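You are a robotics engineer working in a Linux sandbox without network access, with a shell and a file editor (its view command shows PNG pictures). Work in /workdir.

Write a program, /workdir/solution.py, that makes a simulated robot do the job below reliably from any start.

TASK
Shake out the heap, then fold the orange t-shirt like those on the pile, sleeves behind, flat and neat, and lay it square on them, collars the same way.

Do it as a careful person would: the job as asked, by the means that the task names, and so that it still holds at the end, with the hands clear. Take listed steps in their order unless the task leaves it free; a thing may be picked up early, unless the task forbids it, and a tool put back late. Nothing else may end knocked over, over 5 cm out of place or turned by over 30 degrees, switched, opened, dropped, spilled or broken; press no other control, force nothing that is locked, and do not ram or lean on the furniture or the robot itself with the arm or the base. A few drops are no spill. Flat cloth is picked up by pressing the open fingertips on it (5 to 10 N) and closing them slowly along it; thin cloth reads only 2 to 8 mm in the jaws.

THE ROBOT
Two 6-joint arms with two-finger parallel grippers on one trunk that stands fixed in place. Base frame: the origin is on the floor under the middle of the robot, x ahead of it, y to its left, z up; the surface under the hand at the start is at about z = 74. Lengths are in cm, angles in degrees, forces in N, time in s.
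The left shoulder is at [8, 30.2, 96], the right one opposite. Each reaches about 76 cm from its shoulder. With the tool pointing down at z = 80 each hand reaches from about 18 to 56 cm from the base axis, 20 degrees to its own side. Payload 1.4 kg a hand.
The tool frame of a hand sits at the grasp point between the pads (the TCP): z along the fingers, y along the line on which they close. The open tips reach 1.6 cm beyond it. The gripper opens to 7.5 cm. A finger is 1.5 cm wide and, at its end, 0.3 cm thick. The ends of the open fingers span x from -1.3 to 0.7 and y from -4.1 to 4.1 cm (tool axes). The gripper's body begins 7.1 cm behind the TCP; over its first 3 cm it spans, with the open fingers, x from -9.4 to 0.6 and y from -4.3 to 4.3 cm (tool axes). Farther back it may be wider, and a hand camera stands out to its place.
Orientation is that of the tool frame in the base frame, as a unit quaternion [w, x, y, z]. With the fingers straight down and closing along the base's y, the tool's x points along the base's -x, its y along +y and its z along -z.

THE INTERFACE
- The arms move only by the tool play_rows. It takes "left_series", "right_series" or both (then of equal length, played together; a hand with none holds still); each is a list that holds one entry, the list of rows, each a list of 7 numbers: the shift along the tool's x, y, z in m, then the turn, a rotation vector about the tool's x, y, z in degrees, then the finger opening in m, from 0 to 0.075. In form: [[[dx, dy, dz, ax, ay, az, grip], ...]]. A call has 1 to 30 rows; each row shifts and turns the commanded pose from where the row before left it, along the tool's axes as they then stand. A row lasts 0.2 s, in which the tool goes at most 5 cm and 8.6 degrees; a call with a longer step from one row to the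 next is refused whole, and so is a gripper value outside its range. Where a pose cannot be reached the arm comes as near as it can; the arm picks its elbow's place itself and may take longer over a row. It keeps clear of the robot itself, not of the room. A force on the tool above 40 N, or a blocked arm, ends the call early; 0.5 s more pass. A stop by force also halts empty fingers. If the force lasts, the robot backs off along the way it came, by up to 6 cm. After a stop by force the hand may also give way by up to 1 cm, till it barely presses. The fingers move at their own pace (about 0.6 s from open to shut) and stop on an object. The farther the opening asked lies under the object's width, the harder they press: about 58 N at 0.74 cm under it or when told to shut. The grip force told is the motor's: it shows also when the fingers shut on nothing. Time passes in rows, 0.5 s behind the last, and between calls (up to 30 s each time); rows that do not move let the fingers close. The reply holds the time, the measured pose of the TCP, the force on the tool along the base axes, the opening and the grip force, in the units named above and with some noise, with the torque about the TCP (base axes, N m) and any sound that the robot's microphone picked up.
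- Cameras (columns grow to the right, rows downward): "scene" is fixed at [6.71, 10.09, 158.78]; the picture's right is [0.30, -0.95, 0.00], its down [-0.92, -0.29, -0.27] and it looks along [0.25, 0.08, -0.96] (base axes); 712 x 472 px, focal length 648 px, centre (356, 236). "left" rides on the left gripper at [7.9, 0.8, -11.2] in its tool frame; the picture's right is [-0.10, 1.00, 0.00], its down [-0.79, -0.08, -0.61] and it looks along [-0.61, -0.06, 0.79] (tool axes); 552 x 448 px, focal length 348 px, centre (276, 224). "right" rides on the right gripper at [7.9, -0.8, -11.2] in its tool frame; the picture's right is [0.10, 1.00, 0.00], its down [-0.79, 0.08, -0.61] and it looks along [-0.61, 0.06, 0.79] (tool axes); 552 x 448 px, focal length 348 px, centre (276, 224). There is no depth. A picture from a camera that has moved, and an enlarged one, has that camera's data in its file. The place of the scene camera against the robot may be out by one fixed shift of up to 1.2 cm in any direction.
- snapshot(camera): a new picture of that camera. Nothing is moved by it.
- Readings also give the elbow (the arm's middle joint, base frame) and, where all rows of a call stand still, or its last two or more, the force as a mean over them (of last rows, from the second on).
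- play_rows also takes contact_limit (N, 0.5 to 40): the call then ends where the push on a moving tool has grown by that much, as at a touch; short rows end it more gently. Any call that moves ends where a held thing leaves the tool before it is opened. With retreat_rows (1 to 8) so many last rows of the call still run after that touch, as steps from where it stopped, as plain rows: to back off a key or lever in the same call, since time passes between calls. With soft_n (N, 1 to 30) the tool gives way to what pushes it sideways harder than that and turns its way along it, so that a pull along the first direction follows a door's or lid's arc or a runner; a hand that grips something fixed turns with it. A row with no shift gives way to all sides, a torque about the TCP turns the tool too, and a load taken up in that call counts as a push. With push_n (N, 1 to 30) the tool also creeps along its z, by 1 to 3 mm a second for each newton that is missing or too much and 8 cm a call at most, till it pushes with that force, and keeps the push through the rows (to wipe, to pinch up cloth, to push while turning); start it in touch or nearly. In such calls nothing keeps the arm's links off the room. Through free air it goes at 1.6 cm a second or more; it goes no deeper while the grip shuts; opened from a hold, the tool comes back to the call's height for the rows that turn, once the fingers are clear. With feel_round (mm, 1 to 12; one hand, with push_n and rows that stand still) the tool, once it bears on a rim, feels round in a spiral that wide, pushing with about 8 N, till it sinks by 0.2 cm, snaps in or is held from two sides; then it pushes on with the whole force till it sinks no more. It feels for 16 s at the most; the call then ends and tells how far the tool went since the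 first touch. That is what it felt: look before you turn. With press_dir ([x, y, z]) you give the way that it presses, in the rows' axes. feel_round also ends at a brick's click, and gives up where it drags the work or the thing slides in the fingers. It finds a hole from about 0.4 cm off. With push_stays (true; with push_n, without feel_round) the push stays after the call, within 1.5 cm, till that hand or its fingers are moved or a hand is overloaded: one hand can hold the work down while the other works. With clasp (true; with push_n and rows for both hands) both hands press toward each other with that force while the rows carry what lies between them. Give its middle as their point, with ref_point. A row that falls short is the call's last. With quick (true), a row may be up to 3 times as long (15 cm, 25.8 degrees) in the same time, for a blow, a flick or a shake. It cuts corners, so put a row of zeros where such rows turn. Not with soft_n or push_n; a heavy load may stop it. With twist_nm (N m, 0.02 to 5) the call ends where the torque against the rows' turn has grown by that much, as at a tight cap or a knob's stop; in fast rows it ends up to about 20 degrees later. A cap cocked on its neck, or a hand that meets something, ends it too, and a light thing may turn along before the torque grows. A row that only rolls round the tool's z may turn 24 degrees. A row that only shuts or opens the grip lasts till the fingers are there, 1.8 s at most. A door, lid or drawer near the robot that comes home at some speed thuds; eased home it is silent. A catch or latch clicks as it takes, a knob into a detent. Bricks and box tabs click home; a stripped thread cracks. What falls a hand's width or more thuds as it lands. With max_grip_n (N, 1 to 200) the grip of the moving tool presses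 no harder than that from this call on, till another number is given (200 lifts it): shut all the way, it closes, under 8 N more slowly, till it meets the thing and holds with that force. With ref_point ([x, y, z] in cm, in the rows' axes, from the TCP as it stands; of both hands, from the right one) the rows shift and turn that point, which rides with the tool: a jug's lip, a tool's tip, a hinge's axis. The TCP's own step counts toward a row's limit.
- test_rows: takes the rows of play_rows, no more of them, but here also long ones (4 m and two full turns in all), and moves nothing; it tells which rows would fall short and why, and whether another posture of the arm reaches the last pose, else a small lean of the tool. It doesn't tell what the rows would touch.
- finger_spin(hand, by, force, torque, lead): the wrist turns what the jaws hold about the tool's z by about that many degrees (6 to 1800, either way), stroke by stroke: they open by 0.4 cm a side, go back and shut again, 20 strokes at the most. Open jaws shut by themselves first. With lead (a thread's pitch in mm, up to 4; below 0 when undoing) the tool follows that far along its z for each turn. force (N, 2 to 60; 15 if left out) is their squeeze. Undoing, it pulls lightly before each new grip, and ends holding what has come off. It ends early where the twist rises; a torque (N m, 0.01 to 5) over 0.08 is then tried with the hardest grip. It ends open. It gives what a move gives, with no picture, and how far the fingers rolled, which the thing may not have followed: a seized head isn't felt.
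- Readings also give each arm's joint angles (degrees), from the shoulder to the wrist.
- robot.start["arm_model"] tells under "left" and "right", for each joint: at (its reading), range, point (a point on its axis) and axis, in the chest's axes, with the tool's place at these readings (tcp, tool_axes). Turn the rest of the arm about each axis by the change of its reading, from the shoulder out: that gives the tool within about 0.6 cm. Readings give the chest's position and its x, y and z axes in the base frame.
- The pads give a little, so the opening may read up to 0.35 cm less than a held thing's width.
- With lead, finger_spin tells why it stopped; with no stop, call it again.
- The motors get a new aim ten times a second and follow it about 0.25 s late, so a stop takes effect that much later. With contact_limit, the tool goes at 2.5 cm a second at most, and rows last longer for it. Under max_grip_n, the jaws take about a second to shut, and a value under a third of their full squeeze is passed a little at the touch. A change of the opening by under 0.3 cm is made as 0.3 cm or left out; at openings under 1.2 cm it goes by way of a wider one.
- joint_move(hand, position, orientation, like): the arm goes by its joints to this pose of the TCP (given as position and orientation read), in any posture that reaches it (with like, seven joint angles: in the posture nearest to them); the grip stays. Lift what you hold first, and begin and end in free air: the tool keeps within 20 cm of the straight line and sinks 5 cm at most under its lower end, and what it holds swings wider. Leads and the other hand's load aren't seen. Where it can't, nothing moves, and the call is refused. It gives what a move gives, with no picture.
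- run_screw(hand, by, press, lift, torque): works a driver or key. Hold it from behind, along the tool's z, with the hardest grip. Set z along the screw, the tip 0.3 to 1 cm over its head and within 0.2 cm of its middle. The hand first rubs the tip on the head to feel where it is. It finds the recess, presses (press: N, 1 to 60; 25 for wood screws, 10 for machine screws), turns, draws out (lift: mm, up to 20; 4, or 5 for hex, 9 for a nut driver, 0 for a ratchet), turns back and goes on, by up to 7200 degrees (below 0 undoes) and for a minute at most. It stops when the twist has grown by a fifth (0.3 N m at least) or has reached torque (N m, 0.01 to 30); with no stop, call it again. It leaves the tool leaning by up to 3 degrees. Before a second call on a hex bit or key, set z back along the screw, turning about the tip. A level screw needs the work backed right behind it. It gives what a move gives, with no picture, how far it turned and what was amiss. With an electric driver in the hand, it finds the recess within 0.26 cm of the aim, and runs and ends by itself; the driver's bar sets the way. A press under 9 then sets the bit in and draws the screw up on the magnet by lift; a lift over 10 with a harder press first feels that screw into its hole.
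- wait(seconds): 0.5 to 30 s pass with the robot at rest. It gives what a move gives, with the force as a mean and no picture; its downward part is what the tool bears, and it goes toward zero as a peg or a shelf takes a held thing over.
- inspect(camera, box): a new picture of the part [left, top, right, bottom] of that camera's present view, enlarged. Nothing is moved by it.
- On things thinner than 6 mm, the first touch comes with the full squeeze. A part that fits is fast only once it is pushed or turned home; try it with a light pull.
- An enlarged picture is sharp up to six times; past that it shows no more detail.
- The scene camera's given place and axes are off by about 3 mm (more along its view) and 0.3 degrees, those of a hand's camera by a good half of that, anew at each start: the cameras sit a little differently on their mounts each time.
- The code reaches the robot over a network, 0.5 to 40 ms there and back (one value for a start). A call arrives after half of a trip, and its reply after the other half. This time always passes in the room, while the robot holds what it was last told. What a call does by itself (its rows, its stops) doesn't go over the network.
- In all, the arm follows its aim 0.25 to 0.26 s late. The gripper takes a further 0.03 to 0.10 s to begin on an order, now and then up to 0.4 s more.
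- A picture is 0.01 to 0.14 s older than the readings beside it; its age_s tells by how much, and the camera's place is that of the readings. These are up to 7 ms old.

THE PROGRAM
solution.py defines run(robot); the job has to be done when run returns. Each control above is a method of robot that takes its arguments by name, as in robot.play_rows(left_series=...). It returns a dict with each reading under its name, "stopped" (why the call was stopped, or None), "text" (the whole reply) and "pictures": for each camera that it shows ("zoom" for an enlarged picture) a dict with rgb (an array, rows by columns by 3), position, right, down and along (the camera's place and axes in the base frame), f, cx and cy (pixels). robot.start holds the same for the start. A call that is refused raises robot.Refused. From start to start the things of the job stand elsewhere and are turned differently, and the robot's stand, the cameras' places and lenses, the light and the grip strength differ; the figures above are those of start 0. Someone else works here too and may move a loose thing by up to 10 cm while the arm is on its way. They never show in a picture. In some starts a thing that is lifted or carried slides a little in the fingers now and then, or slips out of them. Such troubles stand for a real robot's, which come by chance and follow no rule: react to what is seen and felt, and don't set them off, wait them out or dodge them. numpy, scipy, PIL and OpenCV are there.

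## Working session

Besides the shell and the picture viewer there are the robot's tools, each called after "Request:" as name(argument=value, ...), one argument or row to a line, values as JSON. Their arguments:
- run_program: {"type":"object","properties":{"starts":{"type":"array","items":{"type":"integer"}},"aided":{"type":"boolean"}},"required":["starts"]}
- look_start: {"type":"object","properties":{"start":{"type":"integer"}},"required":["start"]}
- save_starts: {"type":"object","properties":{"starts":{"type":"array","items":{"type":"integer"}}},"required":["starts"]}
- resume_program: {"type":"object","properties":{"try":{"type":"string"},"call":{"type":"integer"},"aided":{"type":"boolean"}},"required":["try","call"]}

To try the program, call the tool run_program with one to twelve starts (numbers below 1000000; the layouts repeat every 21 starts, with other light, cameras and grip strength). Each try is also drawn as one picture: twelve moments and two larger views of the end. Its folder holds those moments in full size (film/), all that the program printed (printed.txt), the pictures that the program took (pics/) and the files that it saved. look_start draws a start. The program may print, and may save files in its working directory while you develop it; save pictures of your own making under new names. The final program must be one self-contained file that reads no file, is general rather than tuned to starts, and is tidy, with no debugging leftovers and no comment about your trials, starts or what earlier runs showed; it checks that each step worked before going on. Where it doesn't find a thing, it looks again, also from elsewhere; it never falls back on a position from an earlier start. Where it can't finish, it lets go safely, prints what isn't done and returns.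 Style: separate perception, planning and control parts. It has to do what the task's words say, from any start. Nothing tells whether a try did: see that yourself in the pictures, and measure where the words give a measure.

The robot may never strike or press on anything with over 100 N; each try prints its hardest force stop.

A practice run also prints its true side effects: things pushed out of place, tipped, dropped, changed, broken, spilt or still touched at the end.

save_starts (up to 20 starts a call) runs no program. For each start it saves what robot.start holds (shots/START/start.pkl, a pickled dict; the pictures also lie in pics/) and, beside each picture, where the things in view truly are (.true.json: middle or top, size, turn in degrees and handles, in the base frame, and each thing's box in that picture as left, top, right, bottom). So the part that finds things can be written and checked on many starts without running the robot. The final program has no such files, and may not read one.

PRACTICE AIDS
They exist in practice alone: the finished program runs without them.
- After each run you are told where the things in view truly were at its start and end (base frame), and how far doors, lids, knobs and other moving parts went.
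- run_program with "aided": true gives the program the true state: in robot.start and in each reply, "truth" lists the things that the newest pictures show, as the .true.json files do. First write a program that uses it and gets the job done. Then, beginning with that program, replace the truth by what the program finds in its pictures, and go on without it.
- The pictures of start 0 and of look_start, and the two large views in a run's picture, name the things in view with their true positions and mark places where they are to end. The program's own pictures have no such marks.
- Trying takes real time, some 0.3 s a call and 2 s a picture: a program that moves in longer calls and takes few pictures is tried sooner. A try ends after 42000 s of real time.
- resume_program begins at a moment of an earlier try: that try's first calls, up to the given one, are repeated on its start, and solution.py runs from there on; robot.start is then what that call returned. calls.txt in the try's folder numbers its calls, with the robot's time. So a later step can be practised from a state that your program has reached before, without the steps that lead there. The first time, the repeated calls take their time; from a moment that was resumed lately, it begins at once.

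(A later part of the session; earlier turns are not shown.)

```bash
cd /workdir; cat src/a_head.py src/b_kinematics.py src/c_perception.py
```

```text
"""Shake out a heaped t-shirt, fold it like those on the pile and lay it on them.

Lengths are in cm, angles in degrees and forces in N, all in the robot's base frame.
"""
from collections import namedtuple
from copy import copy

import cv2
import numpy as np
from scipy import ndimage
from scipy.optimize import least_squares, minimize
from scipy.spatial.transform import Rotation

LEFT, RIGHT = "left", "right"
SIDES = (LEFT, RIGHT)
SIGN = {LEFT: 1.0, RIGHT: -1.0}
OTHER = {LEFT: RIGHT, RIGHT: LEFT}
UP = np.array([0.0, 0.0, 1.0])

TABLE = 74.0
TABLE_LEFT = 50.0  # the table reaches at least this far to the left
BOARD_SIZE = np.array([38.0, 31.0])
BOARD_TOP = 75.0
FOLDED_SIZE = np.array([37.2, 28.6])
PILE_TOP = 78.9
HEM_WIDTH = 46.4
HEM_TO_DOT = 46.7


class Trouble(Exception):
    """A step did not work out."""


def vec(*values):
    return np.array(values, float)


def wrap(angle):
    return (angle + 180) % 360 - 180


def norm(v):
    return np.linalg.norm(v, axis=-1)


def unit(v):
    return v / np.maximum(norm(v), 1e-9)[..., None]


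def bearing(v):
    return np.degrees(np.arctan2(v[..., 1], v[..., 0]))


def towards(angle):
    return vec(np.cos(np.radians(angle)), np.sin(np.radians(angle)))


def turned(v, angle):
    return (turn(2, angle)[..., :2, :2] @ v[..., None])[..., 0]


def at_height(spots, height):
    spots = np.asarray(spots, float)[..., :2]
    return np.concatenate([spots, np.full(spots.shape[:-1] + (1,), height)], -1)


def turn(axis, angle):
    """Rotation matrices about a coordinate axis."""
    a = np.radians(np.asarray(angle, float))
    i, j = (axis + 1) % 3, (axis + 2) % 3
    m = np.zeros(a.shape + (3, 3))
    m[..., axis, axis] = 1
    m[..., i, i] = m[..., j, j] = np.cos(a)
    m[..., j, i], m[..., i, j] = np.sin(a), -np.sin(a)
    return m


def angle_between(a, b):
    return np.degrees(np.arccos(np.clip(((a * b).sum((-1, -2)) - 1) / 2, -1, 1)))


class Place(namedtuple("Place", "origin heading")):
    """A frame on the table top: u runs along the heading, v to its left."""

    @property
    def axes(self):
        return np.stack([towards(self.heading), towards(self.heading + 90)])

    def spot(self, u, v=0.0):
        return self.origin + vec(u, v) @ self.axes

    def local(self, spots):
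        return (np.asarray(spots)[..., :2] - self.origin) @ self.axes.T

    def moved(self, u=0.0, v=0.0, angle=0.0):
        return Place(self.spot(u, v), self.heading + angle)

    def grid(self, size, count):
        """Spots all over a rectangle of this size round the origin."""
        parts = np.linspace(-0.5, 0.5, count)
        return np.array([self.spot(u * size[0], v * size[1]) for u in parts for v in parts])

    def outside(self, spots, size):
        """Signed distance from a rectangle of this size round the origin."""
        return (np.abs(self.local(spots)) - np.asarray(size) / 2).max(-1)
# ------------------------------------------------------------------ kinematics

TIP = 1.6
JOINT_RANGE = np.array([[-148, 173], [-88, 118], [2, 175], [-88, 88], [2, 178], [-118, 118]], float)
JOINT_GIVE = vec(0.72, 0.75, 0.7, 2.8, 4.5, 5.0)  # degrees per N m
JOINT_DRAG = vec(0.2, 1.0, 0.8, 0.7, 0.5, 0.5)  # degrees lost to friction
UPPER_ARM, FOREARM, WRIST_LINK = 26.4, np.hypot(24.5, 6.0), 7.4
FOREARM_BEND = np.degrees(np.arctan2(6.0, 24.5))
WRIST_TO_TCP = vec(4.4, 0.0, 16.63)
LEVEL_TOOL = np.array([[0, 0, 1], [0, 1, 0], [-1, 0, 0]], float)
# Balls (x, y, z, radius in the tool frame) that stand for the hand against fixed things and against the other arm.
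HAND_HULL = np.array([[7.9, 0, -11.2, 3.2], [0, 3.8, 1, 1], [0, -3.8, 1, 1], [-1, 3.8, -7, 1.8], [-1, -3.8, -7, 1.8],
                      [-8, 3.5, -8, 1.8], [-8, -3.5, -8, 1.8], [-4.4, 0, -14, 3.8]])
HAND_BALLS = np.array([[9, 0, -12.5, 1], [0, 5, -0.8, 1], [0, -5, -0.8, 1], [-0.5, 5, -7.6, 1], [-0.5, -5, -7.6, 1],
                       [-9.7, 3.9, -6.1, 1.1], [-9.7, -3.9, -6.1, 1.1], [-4.4, 0, -11, 2], [-4.4, 0, -16, 3.4],
                       [3, 0, -11, 0.5]])
ARM_RADII = np.concatenate([HAND_BALLS[:, 3], [3.5, 6.2, 5, 4, 3.5, 5.1, 5, 5, 5, 5]])


def tool_frame(yaw, pitch, roll=0.0):
    """Tool axes as columns; a pitch of 90 points the fingers straight down."""
    return turn(2, yaw) @ turn(1, pitch) @ LEVEL_TOOL @ turn(2, roll)


def yaw_of(frame):
    return bearing(frame[..., :2, 1]) - 90


def shoulder(side):
    return vec(6.0, 30.0 * SIGN[side], 96.0)


def heading_of(side, point):
    return bearing(np.asarray(point)[..., :2] - shoulder(side)[:2])


def radius_of(side, point):
    return norm(np.asarray(point)[..., :2] - shoulder(side)[:2])


def in_tool(point, frame, offsets):
    return point[..., None, :] + offsets @ np.swapaxes(frame, -1, -2)


def arm_chain(side, q):
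    """Shoulder, elbow, wrist, hand and TCP positions and the tool frame for joint angles q."""
    s = -SIGN[side]
    yaw = turn(2, s * q[..., 0])
    root = shoulder(side) + yaw @ vec(2, 0, 0)
    elbow = root + yaw @ turn(1, q[..., 1]) @ vec(0, 0, UPPER_ARM)
    wrist = elbow + yaw @ turn(1, q[..., 1] + q[..., 2] - 90) @ vec(24.5, 0, 6)
    link = yaw @ turn(1, q[..., 1] + q[..., 2] + q[..., 3] - 90)
    hand = wrist + link @ vec(WRIST_LINK, 0, 0)
    frame = link @ turn(2, -s * (q[..., 4] - 90)) @ turn(0, s * q[..., 5]) @ LEVEL_TOOL
    return np.stack([root, elbow, wrist, hand, hand + frame @ WRIST_TO_TCP], -2), frame


def solve_arm(side, point, frame):
    """Joint angles for a tool pose, and how much farther the arm could stretch."""
    s = -SIGN[side]
    hand = point - frame @ WRIST_TO_TCP - shoulder(side)
    yaw = bearing(hand)
    m = turn(2, -yaw) @ frame @ LEVEL_TOOL.T
    pitch = np.degrees(np.arctan2(-m[..., 2, 0], m[..., 0, 0]))
    swing = np.degrees(np.arcsin(np.clip(m[..., 1, 0], -1, 1)))
    m = turn(2, -swing) @ turn(1, -pitch) @ m
    roll = np.degrees(np.arctan2(m[..., 2, 1], m[..., 1, 1]))
    out = norm(hand[..., :2]) - 2 - WRIST_LINK * np.cos(np.radians(pitch))
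    high = hand[..., 2] + WRIST_LINK * np.sin(np.radians(pitch))
    span = np.maximum(np.hypot(out, high), 1e-6)

    def corner(a, b, opposite):
        return np.degrees(np.arccos(np.clip((a ** 2 + b ** 2 - opposite ** 2) / (2 * a * b), -1, 1)))

    q2 = np.degrees(np.arctan2(out, high)) - corner(UPPER_ARM, span, FOREARM)
    q3 = 180 - corner(UPPER_ARM, FOREARM, span) + FOREARM_BEND
    q = np.stack([s * yaw, q2, q3, wrap(pitch - (q2 + q3 - 90)), 90 - s * swing, s * roll], -1)
    return q, UPPER_ARM + FOREARM - span


def plate_gap(point, frame):
    """Gap between the hand and the plate that carries the arms."""
    beyond = np.abs(in_tool(point, frame, HAND_HULL[:, :3]) - vec(0, 0, 80.5)) - vec(16.5, 45, 2.5)
    return (norm(np.maximum(beyond, 0)) + np.minimum(beyond.max(-1), 0) - HAND_HULL[:, 3]).min(-1)


def margins(side, point, frame):
    """Room left at each joint limit and to the robot's own body and the table; negative where there is none."""
    q, slack = solve_arm(side, point, frame)
    hull, radius = in_tool(point, frame, HAND_HULL[:, :3]), HAND_HULL[:, 3]
    off = hull - shoulder(side)
    off[..., 2] = np.maximum(off[..., 2] - 2, 0)
    post = norm(off) - radius - 6.5
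    chain, _ = arm_chain(side, q)
    root, bone = chain[..., :1, :], chain[..., 1:2, :] - chain[..., :1, :]
    along = np.clip(((hull - root) * bone).sum(-1, keepdims=True) / UPPER_ARM ** 2, 0, 1)
    upper = norm(hull - root - along * bone) - radius - 4.5
    table = (hull[..., 2] - radius - TABLE)[..., [0, 3, 4, 5, 6, 7]] + vec(0.8, 0, 0, 0, 0, 0)
    gaps = np.stack([slack - 0.2, plate_gap(point, frame), post.min(-1), upper.min(-1), table.min(-1) + 0.2], -1) - 0.5
    return np.concatenate([np.minimum(q - JOINT_RANGE[:, 0], JOINT_RANGE[:, 1] - q) - 4, 3 * gaps], -1)


def reachable(side, point, frame):
    return margins(side, point, frame).min(-1) > -0.5


def fit_frames(side, points, frames):
    """Turn each frame as little as it takes to make its point reachable."""
    nudges = np.stack([turn(axis, 1.0) for axis in range(3)])
    for _ in range(30):
        now = margins(side, points, frames)
        short = np.maximum(-now, 0)
        if short.max() < 0.2:
            break
        slope = margins(side, points[:, None], nudges @ frames[:, None]) - now[:, None]
        slope = np.clip(slope, -4, 4) * (short > 0)[:, None]
        step = np.linalg.solve(slope @ np.swapaxes(slope, 1, 2) + 0.01 * np.eye(3), slope @ short[..., None])[..., 0]
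        step *= np.minimum(1, 8 / np.maximum(norm(step), 1e-9))[:, None]
        frames = Rotation.from_rotvec(step, degrees=True).as_matrix() @ frames
    return frames


def fit_frame(side, point, frame):
    return fit_frames(side, np.asarray(point, float)[None], frame[None])[0]


def arm_balls(side, point, frame):
    q, _ = solve_arm(side, point, frame)
    chain, _ = arm_chain(side, q)
    root, elbow, wrist = (chain[..., k:k + 1, :] for k in range(3))
    link = turn(2, -SIGN[side] * q[..., 0]) @ turn(1, q[..., 1] + q[..., 2] + q[..., 3] - 90)
    part = np.linspace(0, 1, 5)[:, None]
    return np.concatenate([in_tool(point, frame, HAND_BALLS[:, :3]), wrist + (link @ vec(7.9, 0, 6.7))[..., None, :],
                           elbow + part * (wrist - elbow), root + part[:4] * (elbow - root)], -2)


def clearance(left, right):
    """Gap between the two arms, each given as (TCP, frame)."""
    a, b = arm_balls(LEFT, *left), arm_balls(RIGHT, *right)
    return (norm(a[..., :, None, :] - b[..., None, :, :]) - ARM_RADII[:, None] - ARM_RADII).min((-1, -2))


def braced(side, point, frame, push):
    """The pose to command so that the soft arm rests at (point, frame) while its tool pushes with that force."""
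    q, _ = solve_arm(side, point, frame)
    moved = arm_chain(side, q[..., None, :] + 0.01 * np.eye(6))[0][..., -1, :] - arm_chain(side, q)[0][..., -1:, :]
    torque = (moved @ push[..., None])[..., 0] / np.radians(1.0)
    chain, frame = arm_chain(side, q + JOINT_GIVE * torque + JOINT_DRAG * np.tanh(torque / 0.2))
    return chain[..., -1, :], frame
# ------------------------------------------------------------------ perception

CELL = 0.25
GRID = np.stack(np.meshgrid(np.arange(0, 105, CELL), np.arange(-100, 70, CELL), indexing="ij"), -1)
WORK_AREA = np.stack(np.mgrid[27:80, -55:48], -1).astype(float)
USUAL_WOOD = vec(0.26, 0.42)
ORANGE_WEIGHTS = [(30.0, 58.5, -3.0), (-15.0, 24.0, 39.5), (-0.7, -9.1, 0.6)]  # at dark, middling and bright green values
FINGER_OUTLINE = np.array([[0.9, -0.2, 2.1], [0.9, 0.7, 2.1], [-1.4, -0.2, 2.1], [-1.4, 0.7, 2.1],
                           [0.9, -0.2, -7.5], [0.9, 3.0, -7.5], [0.9, 2.9, -4.0], [-3.0, 2.9, -4.0]])
PALM_OUTLINE = np.array([[x, y, z] for x in (-6.0, 1.2) for y in (-5.3, 5.3) for z in (-6.9, -10.0)])


def blur(image, sigma):
    return cv2.GaussianBlur(image.astype(np.float32), (0, 0), sigma)


def ramp(value, low, high):
    return np.clip((value - low) / (high - low), 0, 1)


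def disc(radius):
    size = 2 * int(round(radius / CELL)) + 1
    return cv2.getStructuringElement(cv2.MORPH_ELLIPSE, (size, size))


def glare(rays):
    """How much a ray's slant toward the light behind the table may wash colours out (0 to 1)."""
    return ramp(rays[..., 0] / np.maximum(-rays[..., 2], 1e-6), 0.3, 0.75)


class View:
    """One picture with its camera, and for each pixel how much it looks like cloth, wood or neither."""

    def __init__(self, picture, hand=None, wood_colour=None):
        self.origin = vec(*picture["position"])
        self.axes = np.array([picture["right"], picture["down"], picture["along"]], float)
        self.focal, self.centre = picture["f"], vec(picture["cx"], picture["cy"]) - 0.5
        self.hand = hand
        self.rgb = blur(np.asarray(picture["rgb"]), 0.9)
        self.free = np.ones(self.rgb.shape[:2], np.float32)
        if hand is not None:
            self._hide_gripper(*hand)
        red, green, blue = np.moveaxis(np.log(self.rgb + 14), -1, 0)
        self.shade, self.tint = green, np.stack([red - green, green - blue], -1)
        self.wood_colour = self._find_wood_colour() if wood_colour is None else wood_colour
        self._classify(USUAL_WOOD if self.wood_colour is None else self.wood_colour)

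    def _hide_gripper(self, point, frame, gap):
        fingers = [(FINGER_OUTLINE + vec(0, gap / 2, 0)) * vec(1, sign, 1) for sign in (1, -1)]
        for outline in fingers + [PALM_OUTLINE]:
            pixels = np.clip(self.project(in_tool(point, frame, outline)), -2e4, 2e4)
            cv2.fillConvexPoly(self.free, cv2.convexHull(pixels.astype(np.int32)), 0)

    def _find_wood_colour(self):
        """The table's tint under this camera's cast: the least red of the warm colours in the work area."""
        points = at_height(WORK_AREA, TABLE)
        rgb, tint = self.sample(self.rgb, points), self.sample(self.tint, points)
        tint = tint[(self.sample(self.free, points) > 0.9) & (self.steepness(points) > 0.6) & (rgb[..., 0] < 235)
                    & (rgb[..., 1] > 50) & (tint[..., 0] > 0.11) & (tint[..., 1] > 0.22)]
        if len(tint) < 200:
            return None
        return np.median(tint[tint[:, 0] < np.percentile(tint[:, 0], 20) + 0.1], 0)

    def _classify(self, wood_colour):
        """In the shade cloth is redder than wood; in bright light, where the red burns out, it is the yellower of the two."""
        red, green = self.rgb[..., 0], self.rgb[..., 1]
        reddish, yellowish = np.moveaxis(self.tint - wood_colour.astype(np.float32), -1, 0)
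        self.burnt = ramp(red, 225, 248)
        warm = ramp(np.minimum(reddish + 0.3 * self.burnt + 0.14, yellowish + 0.24), -0.03, 0.03)
        legible = self.free * ramp(red, 25, 45) * ramp(green, 240, 195)
        by_red, by_yellow, bias = (np.float32(np.interp(green, (40, 140, 200), weights)) for weights in ORANGE_WEIGHTS)
        orange = by_red * reddish + by_yellow * yellowish + bias + 8 * float((wood_colour - USUAL_WOOD).sum())
        bright = ramp(green, 135, 175)
        usual = np.median(np.append(orange[(orange > 2) & (legible * warm > 0.5) & (bright < 0.5)], np.full(2000, 5)))
        orange = ramp(orange - (1 - bright) * np.clip(0.5 * usual - 3, -0.6, 2) - (1 + 6 * bright) * self._grain(legible * warm), -1.5, 1.5)
        self.cloth, self.wood, self.grey = legible * warm * orange, legible * warm * (1 - orange), legible * (1 - warm)

    def _grain(self, warm):
        """For each pixel whether stripes run along the table's length round it: above 0 on wood, below 0 on smooth cloth."""
        points, cell = at_height(GRID[::2, ::2], TABLE), 2 * CELL
        weight = (self.sample(warm, points) > 0.3) * (self.steepness(points) > 0.45)
        blue = self.sample(np.log(blur(self.rgb[..., 2], 1.0) + 14), points)

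        def mean(values, radius):
            return blur(values * weight, radius / cell) / (blur(weight, radius / cell) + 1e-4)

        across, along = np.square(np.gradient(mean(blue, 0.5) - mean(blue, 1.3)))
        grain = np.maximum(mean((across - along) / np.maximum(across + along, 0.012 ** 2) - 0.35, 2.5), -0.35)
        corners = np.float32([[0, 0], [1, 0], [1, 1], [0, 1]]) * 40 + (160, 120)
        local = (points[corners[:, 1].astype(int), corners[:, 0].astype(int)] - self.origin) @ self.axes.T
        mapping = cv2.getPerspectiveTransform(np.float32(corners), np.float32(self.centre + self.focal * local[:, :2] / local[:, 2:]))
        return cv2.warpPerspective(np.float32(grain), mapping, self.free.shape[::-1])

    def burnt_box(self):
        """The part of the picture in which the work area is overexposed, if there is much of it."""
        points = at_height(WORK_AREA, TABLE)
        burnt = (self.sample(self.free * (self.rgb[..., 1] > 190) * self.burnt, points) > 0.5) & (self.steepness(points) > 0.65)
        if burnt.sum() < 250:
            return None
        low, high = np.percentile(self.project(points[burnt]), [1, 99], axis=0)
        size = vec(*self.free.shape[::-1])
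        half = np.maximum((high - low) / 2 + 10, size / 6)
        return [int(edge) for edge in np.clip([(low + high) / 2 - half, (low + high) / 2 + half], 0, size).ravel()]

    def moved(self, spin, shift):
        """This hand's view, had the hand been turned about its TCP and shifted that much."""
        view, spin = copy(self), Rotation.from_rotvec(spin, degrees=True).as_matrix()
        view.axes, view.origin = self.axes @ spin.T, self.hand[0] + at_height(shift, 0) + spin @ (self.origin - self.hand[0])
        return view

    def project(self, points):
        local = (points - self.origin) @ self.axes.T
        return self.centre + self.focal * local[..., :2] / np.maximum(local[..., 2:], 0.1)

    def sample(self, image, points):
        """The image's values at a 2-D array of points; 0 outside the picture."""
        pixels = self.project(points).astype(np.float32)
        return cv2.remap(image.astype(np.float32, copy=False), pixels, None, cv2.INTER_LINEAR)

    def through(self, points, height):
        """Where the rays to these points cross another height."""
        rays = points - self.origin
        return self.origin + rays * ((height - self.origin[2]) / rays[..., 2:])

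    def steepness(self, points):
        return -unit(points - self.origin)[..., 2]

    def evidence(self, points):
        """Cloth, wood and grey at a 2-D array of points, each weighted by how far this view can be trusted there."""
        trust = ramp(self.steepness(points), 0.5, 0.75) * (1.0 if self.hand is None else 0.4)
        pale = trust * (1 - 0.8 * glare(points - self.origin))
        return np.array([trust * self.sample(self.cloth, points), pale * self.sample(self.wood, points),
                         pale * self.sample(self.grey, points)])

    def off_pile(self, points, pile, size, low, high):
        """How far the rays to these points pass by a block on the pile's place."""
        return np.min([pile.outside(self.through(points, height), size) for height in np.linspace(low, high, 3)], 0)


def hand_error(view, references, centre, reach):
    """The turn and the shift of a hand that make its view of the cloth's edges round a spot agree with other views."""
    cell = 0.3 + reach / 100
    steps = np.arange(-reach, reach, cell)
    points = at_height(centre + np.stack(np.meshgrid(steps, steps, indexing="ij"), -1), TABLE + 0.4)
    cloth, wood, _ = sum(reference.evidence(points) for reference in references)
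    target, known = (cloth - wood) / (cloth + wood + 0.01), ramp(cloth + wood, 0.1, 0.3) * ramp(view.steepness(points), 0.4, 0.55)
    colours = np.dstack([view.cloth, view.wood])

    def misfit(p, softness):
        cloth, wood = np.moveaxis(view.moved(p[:3], p[3:]).sample(colours, points), -1, 0)
        return np.append(blur(known * (cloth - wood - target * (cloth + wood)), softness / cell)[::2, ::2], p * (0.5, 0.5, 0.5, 1.1, 1.1))

    def slopes(p, softness):
        return np.stack([misfit(p + step, softness) - misfit(p - step, softness) for step in 0.15 * np.eye(5)], 1) / 0.3

    p = np.zeros(5)
    for softness in (1.8, 0.7):
        for _ in range(4):
            errors, slope = misfit(p, softness), slopes(p, softness)
            weights = np.append(1 / np.hypot(1, errors[:-5] / 0.4), np.ones(5))
            p = p - np.linalg.solve(slope.T * weights @ slope, slope.T * weights @ errors)
    return p[:3], p[3:]


def pile_misfit(samples, pile, softness):
    """How badly a pile at this place explains the sampled colours."""
    total = 0.0
    for view, points, cloth, wood, grey in samples:
        shirts = ramp(view.off_pile(points, pile, FOLDED_SIZE + 0.2, BOARD_TOP + 0.7, PILE_TOP - 0.6), softness, -softness)
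        rim = ramp(view.off_pile(points, pile, BOARD_SIZE, TABLE, BOARD_TOP), softness, -softness) * (1 - shirts)
        total += shirts @ (wood - cloth) + rim @ (wood - 0.5 * grey)
    return total


def cloth_vote(views, points):
    """From 1 where the views agree on cloth to -1 where they agree on wood; 0 where neither is seen."""
    cloth, wood, _ = sum(view.evidence(points) for view in views)
    return (cloth - wood) / (cloth + wood + 0.05)


def unseen(views, spots):
    """Which of these spots on the table show neither cloth nor wood."""
    return sum(view.evidence(at_height(spots, TABLE + 1)[None])[:2, 0].sum(0) for view in views) < 0.15


def pile_candidates(views, guess):
    """The best rough place for a rectangle of the pile's size: near the guess, or else anywhere, with the best one across it."""
    points = at_height(GRID[::4, ::4], PILE_TOP - 1)
    score = cloth_vote(views, points).astype(np.float32)
    near = norm(points[..., :2] - guess.origin) < 16 if guess else True
    offsets = np.stack(np.mgrid[-30:31, -30:31], -1)
    found = []
    for heading in guess.heading + np.arange(-36, 37, 6) if guess else range(-90, 90, 6):
        gap = Place(vec(0, 0), heading).outside(offsets, FOLDED_SIZE)
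        match = near * cv2.filter2D(score, -1, (gap < -0.5) - 0.4 * ((gap > 1) & (gap < 5)), borderType=cv2.BORDER_CONSTANT)
        found.append((match.max(), Place(points.reshape(-1, 3)[match.argmax(), :2], heading)))
    best = max(found, key=lambda item: item[0])[1]
    across = [item for item in found if abs(wrap(2 * (item[1].heading - best.heading))) > 130]
    return [best, guess or max(across, key=lambda item: item[0])[1]]


def fit_pile(views, pile):
    """Refine the pile's place."""
    for reach, softness, stride in ((8, 2.0, 4), (4.5, 0.5, 2)):
        points = at_height(GRID[::stride, ::stride], PILE_TOP - 2)
        points = points[np.abs(pile.outside(points, FOLDED_SIZE + 2)) < reach][None]
        samples = []
        for view in views:
            colours = view.evidence(points)[:, 0]
            seen = colours.sum(0) > 0.02
            samples.append((view, points[0, seen], *colours[:, seen]))
        simplex = softness * np.vstack([np.zeros(3), np.diag([1.0, 1.0, 3.0])])
        fit = minimize(lambda p: pile_misfit(samples, pile.moved(*p), softness) + 0.02 * p @ p, np.zeros(3),
                       method="Nelder-Mead", options={"initial_simplex": simplex, "xatol": 0.05, "fatol": 0.5})
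        pile = pile.moved(*fit.x)
    return pile


def overhang(views, pile):
    """How far cloth sticks out beside the pile, in views that are taken from one place."""
    points = at_height(pile.origin + np.stack(np.mgrid[-28:28:0.5, -24:24:0.5], -1) @ pile.axes, PILE_TOP + 1)
    cloth, wood, grey = sum(view.evidence(points) for view in views)
    labels, _ = ndimage.label(ndimage.binary_opening((cloth > wood + grey) & (cloth > 0.1), np.ones((3, 3))))
    attached = (labels > 0) & np.isin(labels, labels[pile.outside(points, FOLDED_SIZE) < -3])
    return views[0].off_pile(points, pile, FOLDED_SIZE, PILE_TOP - 2, PILE_TOP + 4)[attached].max(initial=0)


def lettering(views, pile):
    """How much the tint varies where the pile's print would be."""
    points = at_height([[pile.spot(u, v) for v in np.arange(-7, 7, 0.3)] for u in np.arange(-11, -4, 0.3)], PILE_TOP)
    spreads, weights = [], []
    for view in views:
        seen = view.sample(view.cloth + view.wood, points) > 0.5
        spreads.append(np.abs(np.diff(view.sample(view.tint[..., 0], points)[::3], axis=0))[seen[:-3:3] & seen[3::3]].sum())
        weights.append(seen.sum() / 3)
    return sum(spreads) / (sum(weights) + 1)


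def find_pile(views, guess, search):
    """The pile's place, heading toward its collars, and how much of its rim was seen to fit (0 to 1)."""
    points = GRID[::2, ::2]
    fits = []
    for start in pile_candidates(views, guess) if search else [guess]:
        pile = fit_pile(views, start)
        rim = at_height(points[np.abs(pile.outside(points, FOLDED_SIZE) + 2.5) < 1], PILE_TOP)
        round_it = at_height(points[np.abs(pile.outside(points, BOARD_SIZE) - 3) < 1], TABLE)
        fits.append(((cloth_vote(views, rim[None]) > 0).mean() * (cloth_vote(views, round_it[None]) < -0.2).mean() ** 0.5, pile))
    quality, pile = max(fits, key=lambda fit: fit[0])
    if guess is None:
        note("lettering", 100 * lettering(views, pile), 100 * lettering(views, pile.moved(angle=180)))
        pile = pile.moved(angle=180 * (lettering(views, pile.moved(angle=180)) > 1.5 * lettering(views, pile)))
    return Place(pile.origin, wrap(pile.heading)), quality
```

```bash
cd /workdir; cat src/c_shirt.py src/d_planning.py
```

```text
HALO = 0.3  # how far an outline lies outside the cloth's true edge


def near_edge(views):
    """How far ahead the table begins in front of the robot."""
    points = at_height(np.stack(np.mgrid[8:32:0.5, -8:44:2], -1), TABLE)
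    cloth, wood, grey = sum(view.evidence(points) for view in views)
    return np.median(points[np.cumsum(cloth + wood - grey, 0).argmin(0), 0, 0])


def find_dot(views, near, height):
    """The middle of the pale disc that is printed on the shirt's chest, from the first view that shows it near this spot."""
    offsets = np.stack(np.mgrid[-32:33, -32:33], -1) * 0.5
    points, radius = at_height(near + offsets, height), norm(offsets[22:-22, 22:-22])
    core, whole, ring = (np.float32(part / part.sum()) for part in (radius < 2.4, radius < 3, (radius > 3.5) & (radius < 4.8)))
    for view in views:
        blue, cloth, free = (view.sample(image, points) for image in (np.log(view.rgb[..., 2] + 14), view.cloth, view.free))
        inside, round_it = (cv2.filter2D(blue * free, -1, part) / (cv2.filter2D(free, -1, part) + 1e-3) for part in (core, ring))
        score = ((inside - round_it) * (cv2.filter2D(cloth, -1, ring) > 0.4) * (cv2.filter2D(free, -1, core) > 0.6)
                 * (view.steepness(points) > 0.45) * (norm(offsets) < 11))
        note("dot", score.max(), points.reshape(-1, 3)[score.argmax()])
        if score.max() > 0.55 and cv2.filter2D(free, -1, whole).flat[score.argmax()] > 0.88:
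            return points[score > 0.85 * score.max()].mean(0)[:2]
    return None


def knit_heading(view, near, height):
    """The way in which the knit's ribs, and so the shirt's length, run round a place; None if they don't show."""
    offsets = np.stack(np.mgrid[-60:61, -60:61], -1) * 0.2
    points = at_height(near.origin + offsets, height)
    weight = (cv2.erode(view.sample(view.cloth, points), np.ones((5, 5))) > 0.6) * ramp(norm(offsets), 12, 6)
    shade = view.sample(view.shade, points)
    spectrum = np.abs(np.fft.fft2(np.clip(shade - blur(shade, 4), -0.04, 0.04) * weight, (1024, 1024)))
    headings = near.heading + np.arange(-25, 25.1, 0.5)
    waves = towards(headings + 90)[..., None] / np.arange(1.1, 1.45, 0.02) * 0.2 * 1024
    strength = spectrum[tuple(waves.round().astype(int))].max(1)
    note("knit", headings[strength.argmax()], strength.max() / (np.median(strength) + 1e-9))
    return headings[strength.argmax()] if strength.max() > 4 * np.median(strength) else None


def straight_line(along, across):
    """Offset and slant of the line that most of these points follow, and how far they stray from it."""
    fit = least_squares(lambda p: across - p[0] - p[1] * along, (np.median(across), 0.0), loss="cauchy", f_scale=0.5)
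    return fit.x[0], np.degrees(np.arctan(fit.x[1])), np.percentile(np.abs(fit.fun), 85)


class Outline:
    """The patch that the loose shirt covers, seen from above at some height."""

    def __init__(self, views, pile, height=TABLE + 0.6):
        points, self.views = at_height(GRID, height), views
        cloth, wood, grey = sum(view.evidence(points) * (view.off_pile(points, pile, FOLDED_SIZE + 2.5, BOARD_TOP, PILE_TOP) > 0)
                                for view in views)
        mask = np.uint8((cloth + wood > 0.15) & (blur(cloth - wood - 0.3 * grey, 0.3 / CELL) > 0))
        mask = cv2.morphologyEx(cv2.morphologyEx(mask, cv2.MORPH_OPEN, disc(0.75)), cv2.MORPH_CLOSE, disc(0.75))
        labels, count = ndimage.label(mask)
        sizes = np.bincount(labels[(GRID[..., 0] > 16) & (GRID[..., 0] < 75)], minlength=count + 1)[1:]
        if not count or sizes.max() * CELL ** 2 < 40:
            raise Trouble("the shirt is not in sight")
        mask = ndimage.binary_fill_holes(labels == sizes.argmax() + 1)
        rim = tuple(max(cv2.findContours(np.uint8(mask), cv2.RETR_EXTERNAL, cv2.CHAIN_APPROX_NONE)[0], key=len)[:, 0].T[::-1])
        self.spots, self.rim = GRID[mask], GRID[rim]
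        self.by_table = cv2.dilate(np.uint8((wood > 0.15) & ~mask), disc(1.5))[rim] > 0

    def inward(self, spot, radius=6.0):
        """The direction in which the cloth lies from a spot on its rim."""
        return unit(self.spots[norm(self.spots - spot) < radius].mean(0) - spot)

    def tip(self, direction, near=None):
        """The point of the cloth that juts out farthest in a direction; with near, within a hand's breadth of that."""
        rim = self.rim if near is None else self.rim[norm(self.rim - near) < 7]
        if not len(rim):
            raise Trouble("a corner of the shirt is not where it was put")
        reach = rim @ direction
        front = rim[reach > reach.max() - 0.4]
        return front[norm(front - np.median(front, 0)).argmin()]

    def hem(self):
        """The two ends, left one first, of a straight edge of the hem's length that faces the robot, or None."""
        front = self.rim[self.rim[:, 0] < self.rim[:, 0].min() + 24]
        best, least = None, 0.75
        for slant in range(-30, 31, 5):
            place = Place(vec(0, 0), slant)
            u, v = place.local(front).T
            near = u < u.min() + 9
            left, right = (front[near][(SIGN[side] * 0.8 * v - u)[near].argmax()] for side in SIDES)
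            place, width = Place((left + right) / 2, bearing(left - right) - 90), norm(left - right)
            u, v = place.local(self.spots).T
            edge = np.array([u[np.abs(v - part * width) < 1].min(initial=9) for part in np.linspace(-0.45, 0.45, 15)])
            body = np.mean([np.ptp(v[np.abs(u - depth) < 0.5]) if (np.abs(u - depth) < 0.5).any() else 0 for depth in (5, 10)])
            misfit = max(abs(width - 44) / 7, np.abs(edge).max() / 4.5, abs(body - width) / 8, abs(place.heading) / 25)
            if misfit < least:
                best, least = (left, right), misfit
        note("hem", best, least)
        return best

    def ends(self, place, lines):
        """Where the cloth begins and ends along a place's axis, on lines at these distances to its left."""
        u, v = place.local(self.spots).T
        strips = [u[np.abs(v - line) < 0.5] for line in lines]
        if not all(len(strip) for strip in strips):
            raise Trouble("the shirt does not lie where it was put")
        return np.array([(strip.min() + HALO, strip.max() - HALO) for strip in strips]).T

    def sides(self, place, lines):
        """The cloth's right and left edges on lines across a place's axis."""
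        return self.ends(place.moved(angle=90), -np.asarray(lines))

    def body(self, place):
        """For a shirt spread out from this place: its frame at the middle of the hem, and its width if it lies flat."""
        lines = np.arange(5.0, 33)
        for _ in range(2):
            right, left = self.sides(place, lines)
            offset, slant, _ = straight_line(lines, (left + right) / 2)
            place = place.moved(0, offset, slant)
        hem = self.ends(place, np.linspace(-18, 18, 13))[0]
        right, left = self.sides(place, lines)
        width = np.median((left - right)[-9:])
        note("body", place, width, np.percentile(left - right, 15), np.round(hem, 1), np.round(right[::3], 1), np.round(left[::3], 1))
        flat = -2.6 < width - HEM_WIDTH < 2 and np.percentile(left - right, 15) > HEM_WIDTH - 5 and np.ptp(np.sort(hem)[2:-2]) < 4.5
        return place.moved(np.median(hem), np.median((left + right)[-9:]) / 2), width if flat else None

    def top_half(self, place):
        """For a shirt folded across: its frame, from the fold toward the collar, its length, and its right and left edges."""
        lines = np.linspace(-18, 18, 19)
        offset, slant, stray = straight_line(lines, self.ends(place, lines)[0])
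        place = place.moved(offset, 0, -slant)
        right, left = np.median(self.sides(place, np.arange(2.0, 6)), 1)
        far = self.ends(place, lines)[1]
        note("top", place, stray, right, left, np.round(far, 1))
        return place, far[3:-3].max(), right, left
# ------------------------------------------------------------------ planning

OPEN = 0.075
PUSH_HEIGHT = TABLE + 0.2
SLIDING_RADIUS = 20.0
PINCH_REACH = 57.5
HAND_CAMERA = {side: (vec(7.9, 0.8 * sign, -11.2), np.array([[-0.1 * sign, 1, 0], [-0.79, -0.08 * sign, -0.61],
                                                             [-0.61, -0.06 * sign, 0.79]])) for side, sign in SIGN.items()}
SHUT_TIP = np.array([[x, y, TIP] for x in (0.7, -1.3) for y in (0.3, -0.3)])
FINGER_FLANKS = np.array([[x, y, -3.0] for x in (0.7, -2.3) for y in (1.8, -1.8)])

Pinch = namedtuple("Pinch", "spot deeper closing slack yaw height", defaults=(90.0, None, TABLE))
Pinch.__doc__ = "Where to pinch, the shift for a second try, the line to close along and its leeway, and the tool's preferred yaw."


class Path:
    """A way for one hand, built piece by piece; the n-th pieces of two hands' paths are played together."""

    PARTS = np.linspace(0, 1, 17)[1:, None]

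    def __init__(self, side, point, frame, grip):
        self.side = side
        self.points, self.frames, self.grips, self.rows = point[None], frame[None], vec(grip), vec(0)

    @property
    def end(self):
        return self.points[-1]

    def _extend(self, points, frames, grip, rows):
        count = len(self.PARTS)
        self.points, self.frames = np.concatenate([self.points, points]), np.concatenate([self.frames, frames])
        self.grips = np.append(self.grips, np.full(count, self.grips[-1] if grip is None else grip))
        self.rows = np.append(self.rows, np.full(count, rows / count))
        return self

    def line(self, point, frame=None, grip=None, rows=0, fit=True):
        """Go straight, in at least this many rows; with fit, the tool is turned where the arm's limits call for it."""
        start, point = self.frames[-1], np.asarray(point, float)
        frame = start if frame is None else frame
        spin = Rotation.from_matrix(start.T @ (fit_frame(self.side, point, frame) if fit else frame)).as_rotvec()
        points = self.end + self.PARTS * (point - self.end)
        frames = start @ Rotation.from_rotvec(self.PARTS * spin).as_matrix()
        return self._extend(points, fit_frames(self.side, points, frames) if fit else frames, grip, rows)

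    def swing(self, point, frame, grip=None):
        """Go by turning each joint evenly, no lower than the lower end."""
        first, _ = solve_arm(self.side, self.end, self.frames[-1])
        last, _ = solve_arm(self.side, point, fit_frame(self.side, point, frame))
        chain, frames = arm_chain(self.side, first + self.PARTS * (last - first))
        points = chain[:, -1] + (1 - self.PARTS) * (self.end - arm_chain(self.side, first)[0][-1])
        points[:, 2] = np.maximum(points[:, 2], min(self.end[2], point[2]))
        return self._extend(points, fit_frames(self.side, points, frames), grip, 0)

    def rise(self, height, fit=False):
        return self.line(self.end + max(0, height - self.end[2]) * UP, fit=fit)

    def stay(self, rows, grip=None):
        """Hold still; while the fingers move the hand creeps up, as rows at rest would wait for them."""
        return self.line(self.end + (0 if grip is None else 0.15 * rows) * UP, None, grip, rows, False)


def sample_paths(paths, speed, turn_rate):
    """Cut paths into rows of at most this length and turn: for each hand a list of (point, frame, grip)."""
    effort = np.zeros(max(len(path.points) for path in paths))
    for path in paths:
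        steps = np.max([norm(np.diff(path.points, axis=0)) / speed, path.rows[1:],
                        angle_between(path.frames[1:], path.frames[:-1]) / turn_rate], 0)
        effort[1:len(steps) + 1] = np.maximum(effort[1:len(steps) + 1], steps)
    clock = np.cumsum(effort + 1e-6)
    ticks = np.linspace(clock[0], clock[-1], max(1, int(np.ceil(clock[-1] - 0.02))) + 1)[1:]
    poses = {}
    for path in paths:
        index = np.minimum(np.interp(ticks, clock, np.arange(len(clock))), len(path.points) - 1)
        low = np.minimum(index.astype(int), len(path.points) - 2)
        part = (index - low)[:, None]
        spin = Rotation.from_matrix(np.swapaxes(path.frames[low], 1, 2) @ path.frames[low + 1]).as_rotvec()
        poses[path.side] = list(zip(path.points[low] + part * (path.points[low + 1] - path.points[low]),
                                    path.frames[low] @ Rotation.from_rotvec(part * spin).as_matrix(),
                                    path.grips[np.round(index).astype(int)]))
    return poses


def leaning(side, point):
    """The most upright tool frame that reaches a point."""
    tilt = np.arange(-25, 125, 2.5)
    frames = tool_frame(heading_of(side, point), 90 - tilt)
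    short = np.maximum(2 - margins(side, np.tile(point, (len(tilt), 1)), frames).min(-1), 0)
    return frames[(np.abs(tilt) + 30 * short).argmin()]


def parked(side):
    """A pose that leaves the scene camera's view of the table free."""
    point = at_height(shoulder(side)[:2] + 26 * towards(62 * SIGN[side]), 100)
    return point, leaning(side, point)


def way(side, *points):
    """Poses for one hand through these points, its tool as upright as it can be."""
    return {side: [(point, leaning(side, point)) for point in points]}


class Ridge(namedtuple("Ridge", "half twists", defaults=((0.0, 0.0),))):
    """The line of cloth between the hands: half its length, and each tool's yaw against the way that it faces."""

    def wider(self, by):
        return self._replace(half=self.half + by / 2)

    def options(self, side, point, heading, tilt, before):
        """Poses at a point, tilted forward about this far, in which the hand is clear of the cloth that hangs from it."""
        forward, outward, twist = (grid.ravel() for grid in np.meshgrid(np.arange(-60, 131, 5), np.arange(-48, 49, 8), (-20, 0, 20)))
        frames = turn(1, -forward) @ turn(0, SIGN[side] * outward) @ tool_frame(self.twists[SIDES.index(side)] + twist, 90)
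        hull = np.delete(HAND_HULL, (1, 2), 0)
        u, v, z = np.moveaxis(in_tool(np.zeros(3), frames, hull[:, :3]), -1, 0)
        fouling = 0.7 - (np.sqrt(u ** 2 + np.maximum(SIGN[side] * v, 0) ** 2 + np.maximum(z, 0) ** 2) - hull[:, 3]).min(-1)
        frames = turn(2, heading) @ frames
        points = point - TIP * (frames[:, :, 2] + UP)
        cost = (np.hypot(forward - tilt, outward) + 0.2 * np.maximum(outward - 8, 0) + 0.6 * np.abs(twist) + 10 * np.maximum(fouling, 0)
                + 30 * np.maximum(2 - margins(side, points, frames).min(-1), 0))
        if before:
            cost += 0.01 * angle_between(frames, before[-1][1]) ** 2
        best = cost.argsort()[:30]
        return points[best], frames[best], cost[best]

    def way(self, place, steps):
        """Poses for both hands through steps (u, height[, forward tilt[, turn]]) along a place's axis."""
        poses = {side: [] for side in SIDES}
        for step in steps:
            u, height, tilt, angle = (*step, 0.0, 0.0)[:4]
            line = place.moved(u, 0, angle)
            chosen, _ = apart({side: self.options(side, at_height(line.spot(0, sign * self.half), height), line.heading, tilt, poses[side])
                               for side, sign in SIGN.items()})
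            for side in SIDES:
                poses[side].append(chosen[side])
        return poses

    def within_reach(self, place, steps):
        """The first of these steps that both arms reach with ease, else the last."""
        return next((step for step in steps if all(margins(side, *poses[0]).min() > 1 for side, poses in self.way(place, [step]).items())),
                    steps[-1])


def apart(options, lifted=()):
    """The cheapest pair of the hands' (points, frames, costs) that keeps the arms apart, also with some hands lifted; and their gap."""
    (left, left_frames, left_cost), (right, right_frames, right_cost) = options[LEFT], options[RIGHT]
    gap = np.min([clearance((left[:, None] + lift * (LEFT in lifted) * UP, left_frames[:, None]),
                            (right[None] + lift * (RIGHT in lifted) * UP, right_frames[None])) for lift in {0, 8 * bool(lifted)}], 0)
    cost = left_cost[:, None] + right_cost + 30 * np.maximum(0, 3.5 - gap)
    i, j = np.unravel_index(cost.argmin(), cost.shape)
    return {LEFT: (left[i], left_frames[i]), RIGHT: (right[j], right_frames[j])}, gap[i, j]


def viewpoint(side, spots, wanted, other):
    """The pose from which the hand's camera sees most of these spots, above all the wanted ones, steeply and without glare."""
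    weights = 1 / len(spots) + 1.5 * wanted / (wanted.sum() + 2)
    radius, swing, height, tilt, twist = (grid.ravel() for grid in np.meshgrid(
        np.arange(22, 50, 5), np.arange(-45, 46, 11.25), (97, 103, 109), (-8, 0, 10, 20, 30), np.arange(-100, 101, 25)))
    heading = heading_of(side, np.average(spots, 0, weights)) + swing
    points = shoulder(side) * vec(1, 1, 0) + np.column_stack([(radius * towards(heading)).T, height])
    frames = turn(2, heading) @ turn(1, -tilt) @ tool_frame(twist, 90)
    good = reachable(side, points, frames)
    points, frames, twist = points[good], frames[good], twist[good]
    mount, axes = HAND_CAMERA[side]
    rays = at_height(spots, TABLE + 2) - in_tool(points, frames, mount[None])
    right, down, along = np.moveaxis(rays @ frames @ axes.T, -1, 0)
    right, down = np.abs(right) / np.maximum(along, 0.1), down / np.maximum(along, 0.1)
    free = (right < 0.7) & (down > -0.56) & (down < 0.28) & (right > 0.08 + 0.6 * (down + 0.17))
    score = np.average(free * ramp(-unit(rays)[..., 2], 0.5, 0.8) * (1 - 0.6 * glare(rays)), 1, weights) - 0.0005 * np.abs(twist)
    best = score.argsort()[::-1][:200]
    poses = {side: (points[best], frames[best]), OTHER[side]: other[:2]}
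    best = best[(clearance(poses[LEFT], poses[RIGHT]) > 5).argmax()]
    return points[best], frames[best]


def pressed(side, point, frame):
    """The pose to command for the fingertips to press on cloth; near the shoulder, friction adds more to the push."""
    return braced(side, point, frame, -np.interp(radius_of(side, point), (25, 40), (4.5, 7))[..., None] * UP)


def pinch_options(side, pinch, pile):
    """Poses with the open fingertips pressed down round the spot, and what each costs; the best come first."""
    heading = heading_of(side, pinch.spot)
    yaw, pitch = (grid.ravel() for grid in np.meshgrid(heading + np.arange(-115, 116, 10), np.arange(45, 121, 7.5)))
    twist = np.abs(wrap(2 * (yaw - pinch.closing - 90)) / 2)
    frames = tool_frame(yaw, pitch)
    points = at_height(pinch.spot, pinch.height) - TIP * frames[:, :, 2]
    good = (reachable(side, points - UP, frames) & reachable(side, points + 5 * UP, frames) & (twist <= pinch.slack + 20)
            & (plate_gap(*pressed(side, points, frames)) > 0.9))
    hull, radius = in_tool(points, frames, HAND_HULL[:, :3]), HAND_HULL[:, 3]
    on_pile = np.clip(np.minimum(radius - pile.outside(hull, FOLDED_SIZE), radius + PILE_TOP - hull[..., 2]), 0, 4).max(-1)
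    cost = (twist * min(1, 30 / pinch.slack) + 4 * np.maximum(twist - pinch.slack - 5, 0) + 0.6 * np.abs(pitch - 90)
            + 0.1 * np.abs(wrap(yaw - heading)) + 8 * on_pile)
    if pinch.yaw is not None:
        cost += np.maximum(0, np.abs(wrap(yaw - pinch.yaw)) - 20)
    best = [k for k in cost.argsort() if good[k]][:60]
    if not best or radius_of(side, pinch.spot) > PINCH_REACH + 3:
        raise Trouble("the cloth lies out of reach")
    return points[best], frames[best], cost[best]


def plan_pinches(pinches, resting, pile):
    """Poses for one or two pinches at once that keep the arms apart; a hand without one stays at its resting pose."""
    options = {side: pinch_options(side, pinches[side], pile) if side in pinches
               else (resting[side][0][None], resting[side][1][None], vec(0)) for side in SIDES}
    chosen, gap = apart(options, pinches)
    if gap < 1:
        raise Trouble("the arms would meet")
    return {side: chosen[side] for side in pinches}


def after_push(origin, heading, push):
    """Where pushes (place on the edge, inward normal and travel, in the pile's axes) take a pile that slides evenly."""
    spot, normal, travel = push[..., :2], push[..., 2:4], push[..., 4]
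    lever = spot[..., 0] * normal[..., 1] - spot[..., 1] * normal[..., 0]
    shift = travel / (1 + (lever / SLIDING_RADIUS) ** 2)
    angle = np.degrees(shift * lever / SLIDING_RADIUS ** 2)
    return origin + (shift * np.sinc(angle / 360))[..., None] * turned(normal, heading + angle / 2), heading + angle


def push_cost(origin, heading, push, bench):
    """How awkward these pushes are for the right arm; while the shirt is on the bench, also those that will undo them."""
    cost = 3 + 0.08 * push[..., 4]
    for part in (0, 1):
        centre, angle = after_push(origin, heading, push * (1, 1, 1, 1, part))
        for back in (0, 1) if bench else (0,):
            normal = turned(push[..., 2:4], angle) * (1 - 2 * back)
            spot = centre + turned(push[..., :2] + back * BOARD_SIZE * push[..., 2:4], angle) - 4 * (part == back) * normal
            outward = (unit(spot - shoulder(RIGHT)[:2]) * normal).sum(-1)
            radius = radius_of(RIGHT, spot)
            excess = np.max([radius - np.interp(outward, (-0.8, -0.1), (54, 58)), 19 - radius, 21 - spot[..., 0]], 0)
            if bench and not back:
                excess = np.maximum(excess, -2 * bench.moved(18).outside(spot, (46, 78)))
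            cost = cost + 0.5 * np.maximum(excess, 0) ** 2
    return cost


def lay_strain(origin, heading, bench):
    """How far the arms would have to overreach to lay the shirt on a pile at these places, or it would shove the shirt."""
    def spot(u, v):
        return origin + turned(vec(u, v), heading)

    near_right = spot(-17, -14.3)
    shove = np.max([np.min(((33, 27) + bench.local(spot(u, BOARD_SIZE[1] / 2)) * (-1, 1)), -1) for u in range(-19, 20, 6)], 0)
    excess = np.stack([radius_of(LEFT, near_right) - np.interp(heading, (-35, -10), (61.5, 59.5)), 24 - near_right[..., 0],
                       radius_of(RIGHT, spot(7, 25)) - 72, radius_of(RIGHT, spot(-17, 18)) - 53, shove])
    return (np.maximum(excess, 0) ** 2).sum(0) / 3


def plan_push(pile, misfit, bench):
    """The first of up to three pushes that lower the misfit of the pile's place most cheaply; None if none pays."""
    pushes = np.array([[*((BOARD_SIZE / 2 - 4) * part * np.abs(normal[::-1]) - BOARD_SIZE / 2 * normal), *normal, travel]
                       for normal in np.array([(1, 0), (-1, 0), (0, 1), (0, -1)]) for part in np.linspace(-1, 1, 9)
                       for travel in (3.5, *range(5, 36, 2))])
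    origin, heading, spent, first = pile.origin[None], vec(pile.heading), vec(0), None
    least, best = misfit(origin, heading)[0], None
    for _ in range(3):
        spent = (spent[:, None] + push_cost(origin[:, None], heading[:, None], pushes, bench)).ravel()
        origin, heading = after_push(origin[:, None], heading[:, None], pushes)
        origin, heading = origin.reshape(-1, 2), heading.ravel()
        first = np.arange(len(pushes)) if first is None else np.repeat(first, len(pushes))
        left_over = misfit(origin, heading)
        if (spent + left_over).min() < least:
            least, best = (spent + left_over).min(), pushes[first[(spent + left_over).argmin()]]
        keep = (spent + 0.5 * np.sqrt(left_over)).argsort()[:150]
        origin, heading, spent, first = origin[keep], heading[keep], spent[keep], first[keep]
    return best


def push_poses(pile, push):
    """Steadily turning poses in which the shut fingertips lead along a push, low on the board's edge."""
    yaw, ahead, across = (grid.ravel() for grid in np.meshgrid(np.arange(-180, 180, 10), *[np.arange(-48, 49, 6)] * 2))
    frames = turn(1, ahead) @ turn(0, across) @ tool_frame(yaw, 90)
    lean = np.degrees(np.arccos(-frames[:, 2, 2]))
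    corners, flanks = (in_tool(np.zeros(3), frames, outline) for outline in (SHUT_TIP, FINGER_FLANKS))
    total, steps = None, []
    for part in np.linspace(0, 1, 2 + int(push[4] / 4)):
        place = Place(*after_push(pile.origin, pile.heading, push * (1, 1, 1, 1, part)))
        inward = at_height(push[2:4] @ place.axes, 0)
        lead = np.exp(6 * corners @ inward)
        touch = (corners * lead[..., None]).sum(1) / lead.sum(1)[:, None]
        below = touch[:, 2] - corners[..., 2].min(1)
        points = at_height(place.spot(*push[:2]), PUSH_HEIGHT) - touch + below[:, None] * UP
        room = np.min([margins(RIGHT, points + 2 * inward, frames).min(-1),
                       *(margins(RIGHT, points - 4 * inward + lift * UP, frames)[:, :-1].min(-1) + 2 for lift in (-4, 5))], 0)
        cost = (0.1 * lean + 10 * below + 15 * np.maximum((flanks @ inward).max(-1) - touch @ inward + 0.6, 0)
                + 6 * np.maximum(3 - room, 0))
        keep = cost.argsort()[:300]
        cost, before = cost[keep], None
        if steps:
            ways = total + 0.04 * angle_between(frames[keep][:, None], steps[-1][1]) ** 2
            cost, before = cost + ways.min(1), ways.argmin(1)
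        total = cost
        steps.append((points[keep], frames[keep], inward, before))
    note("push cost", total.min() / len(steps))
    k, chosen = total.argmin(), []
    for points, frames, inward, before in steps[::-1]:
        chosen.insert(0, (points[k], frames[k], inward))
        k = before[k] if before is not None else k
    return chosen
```

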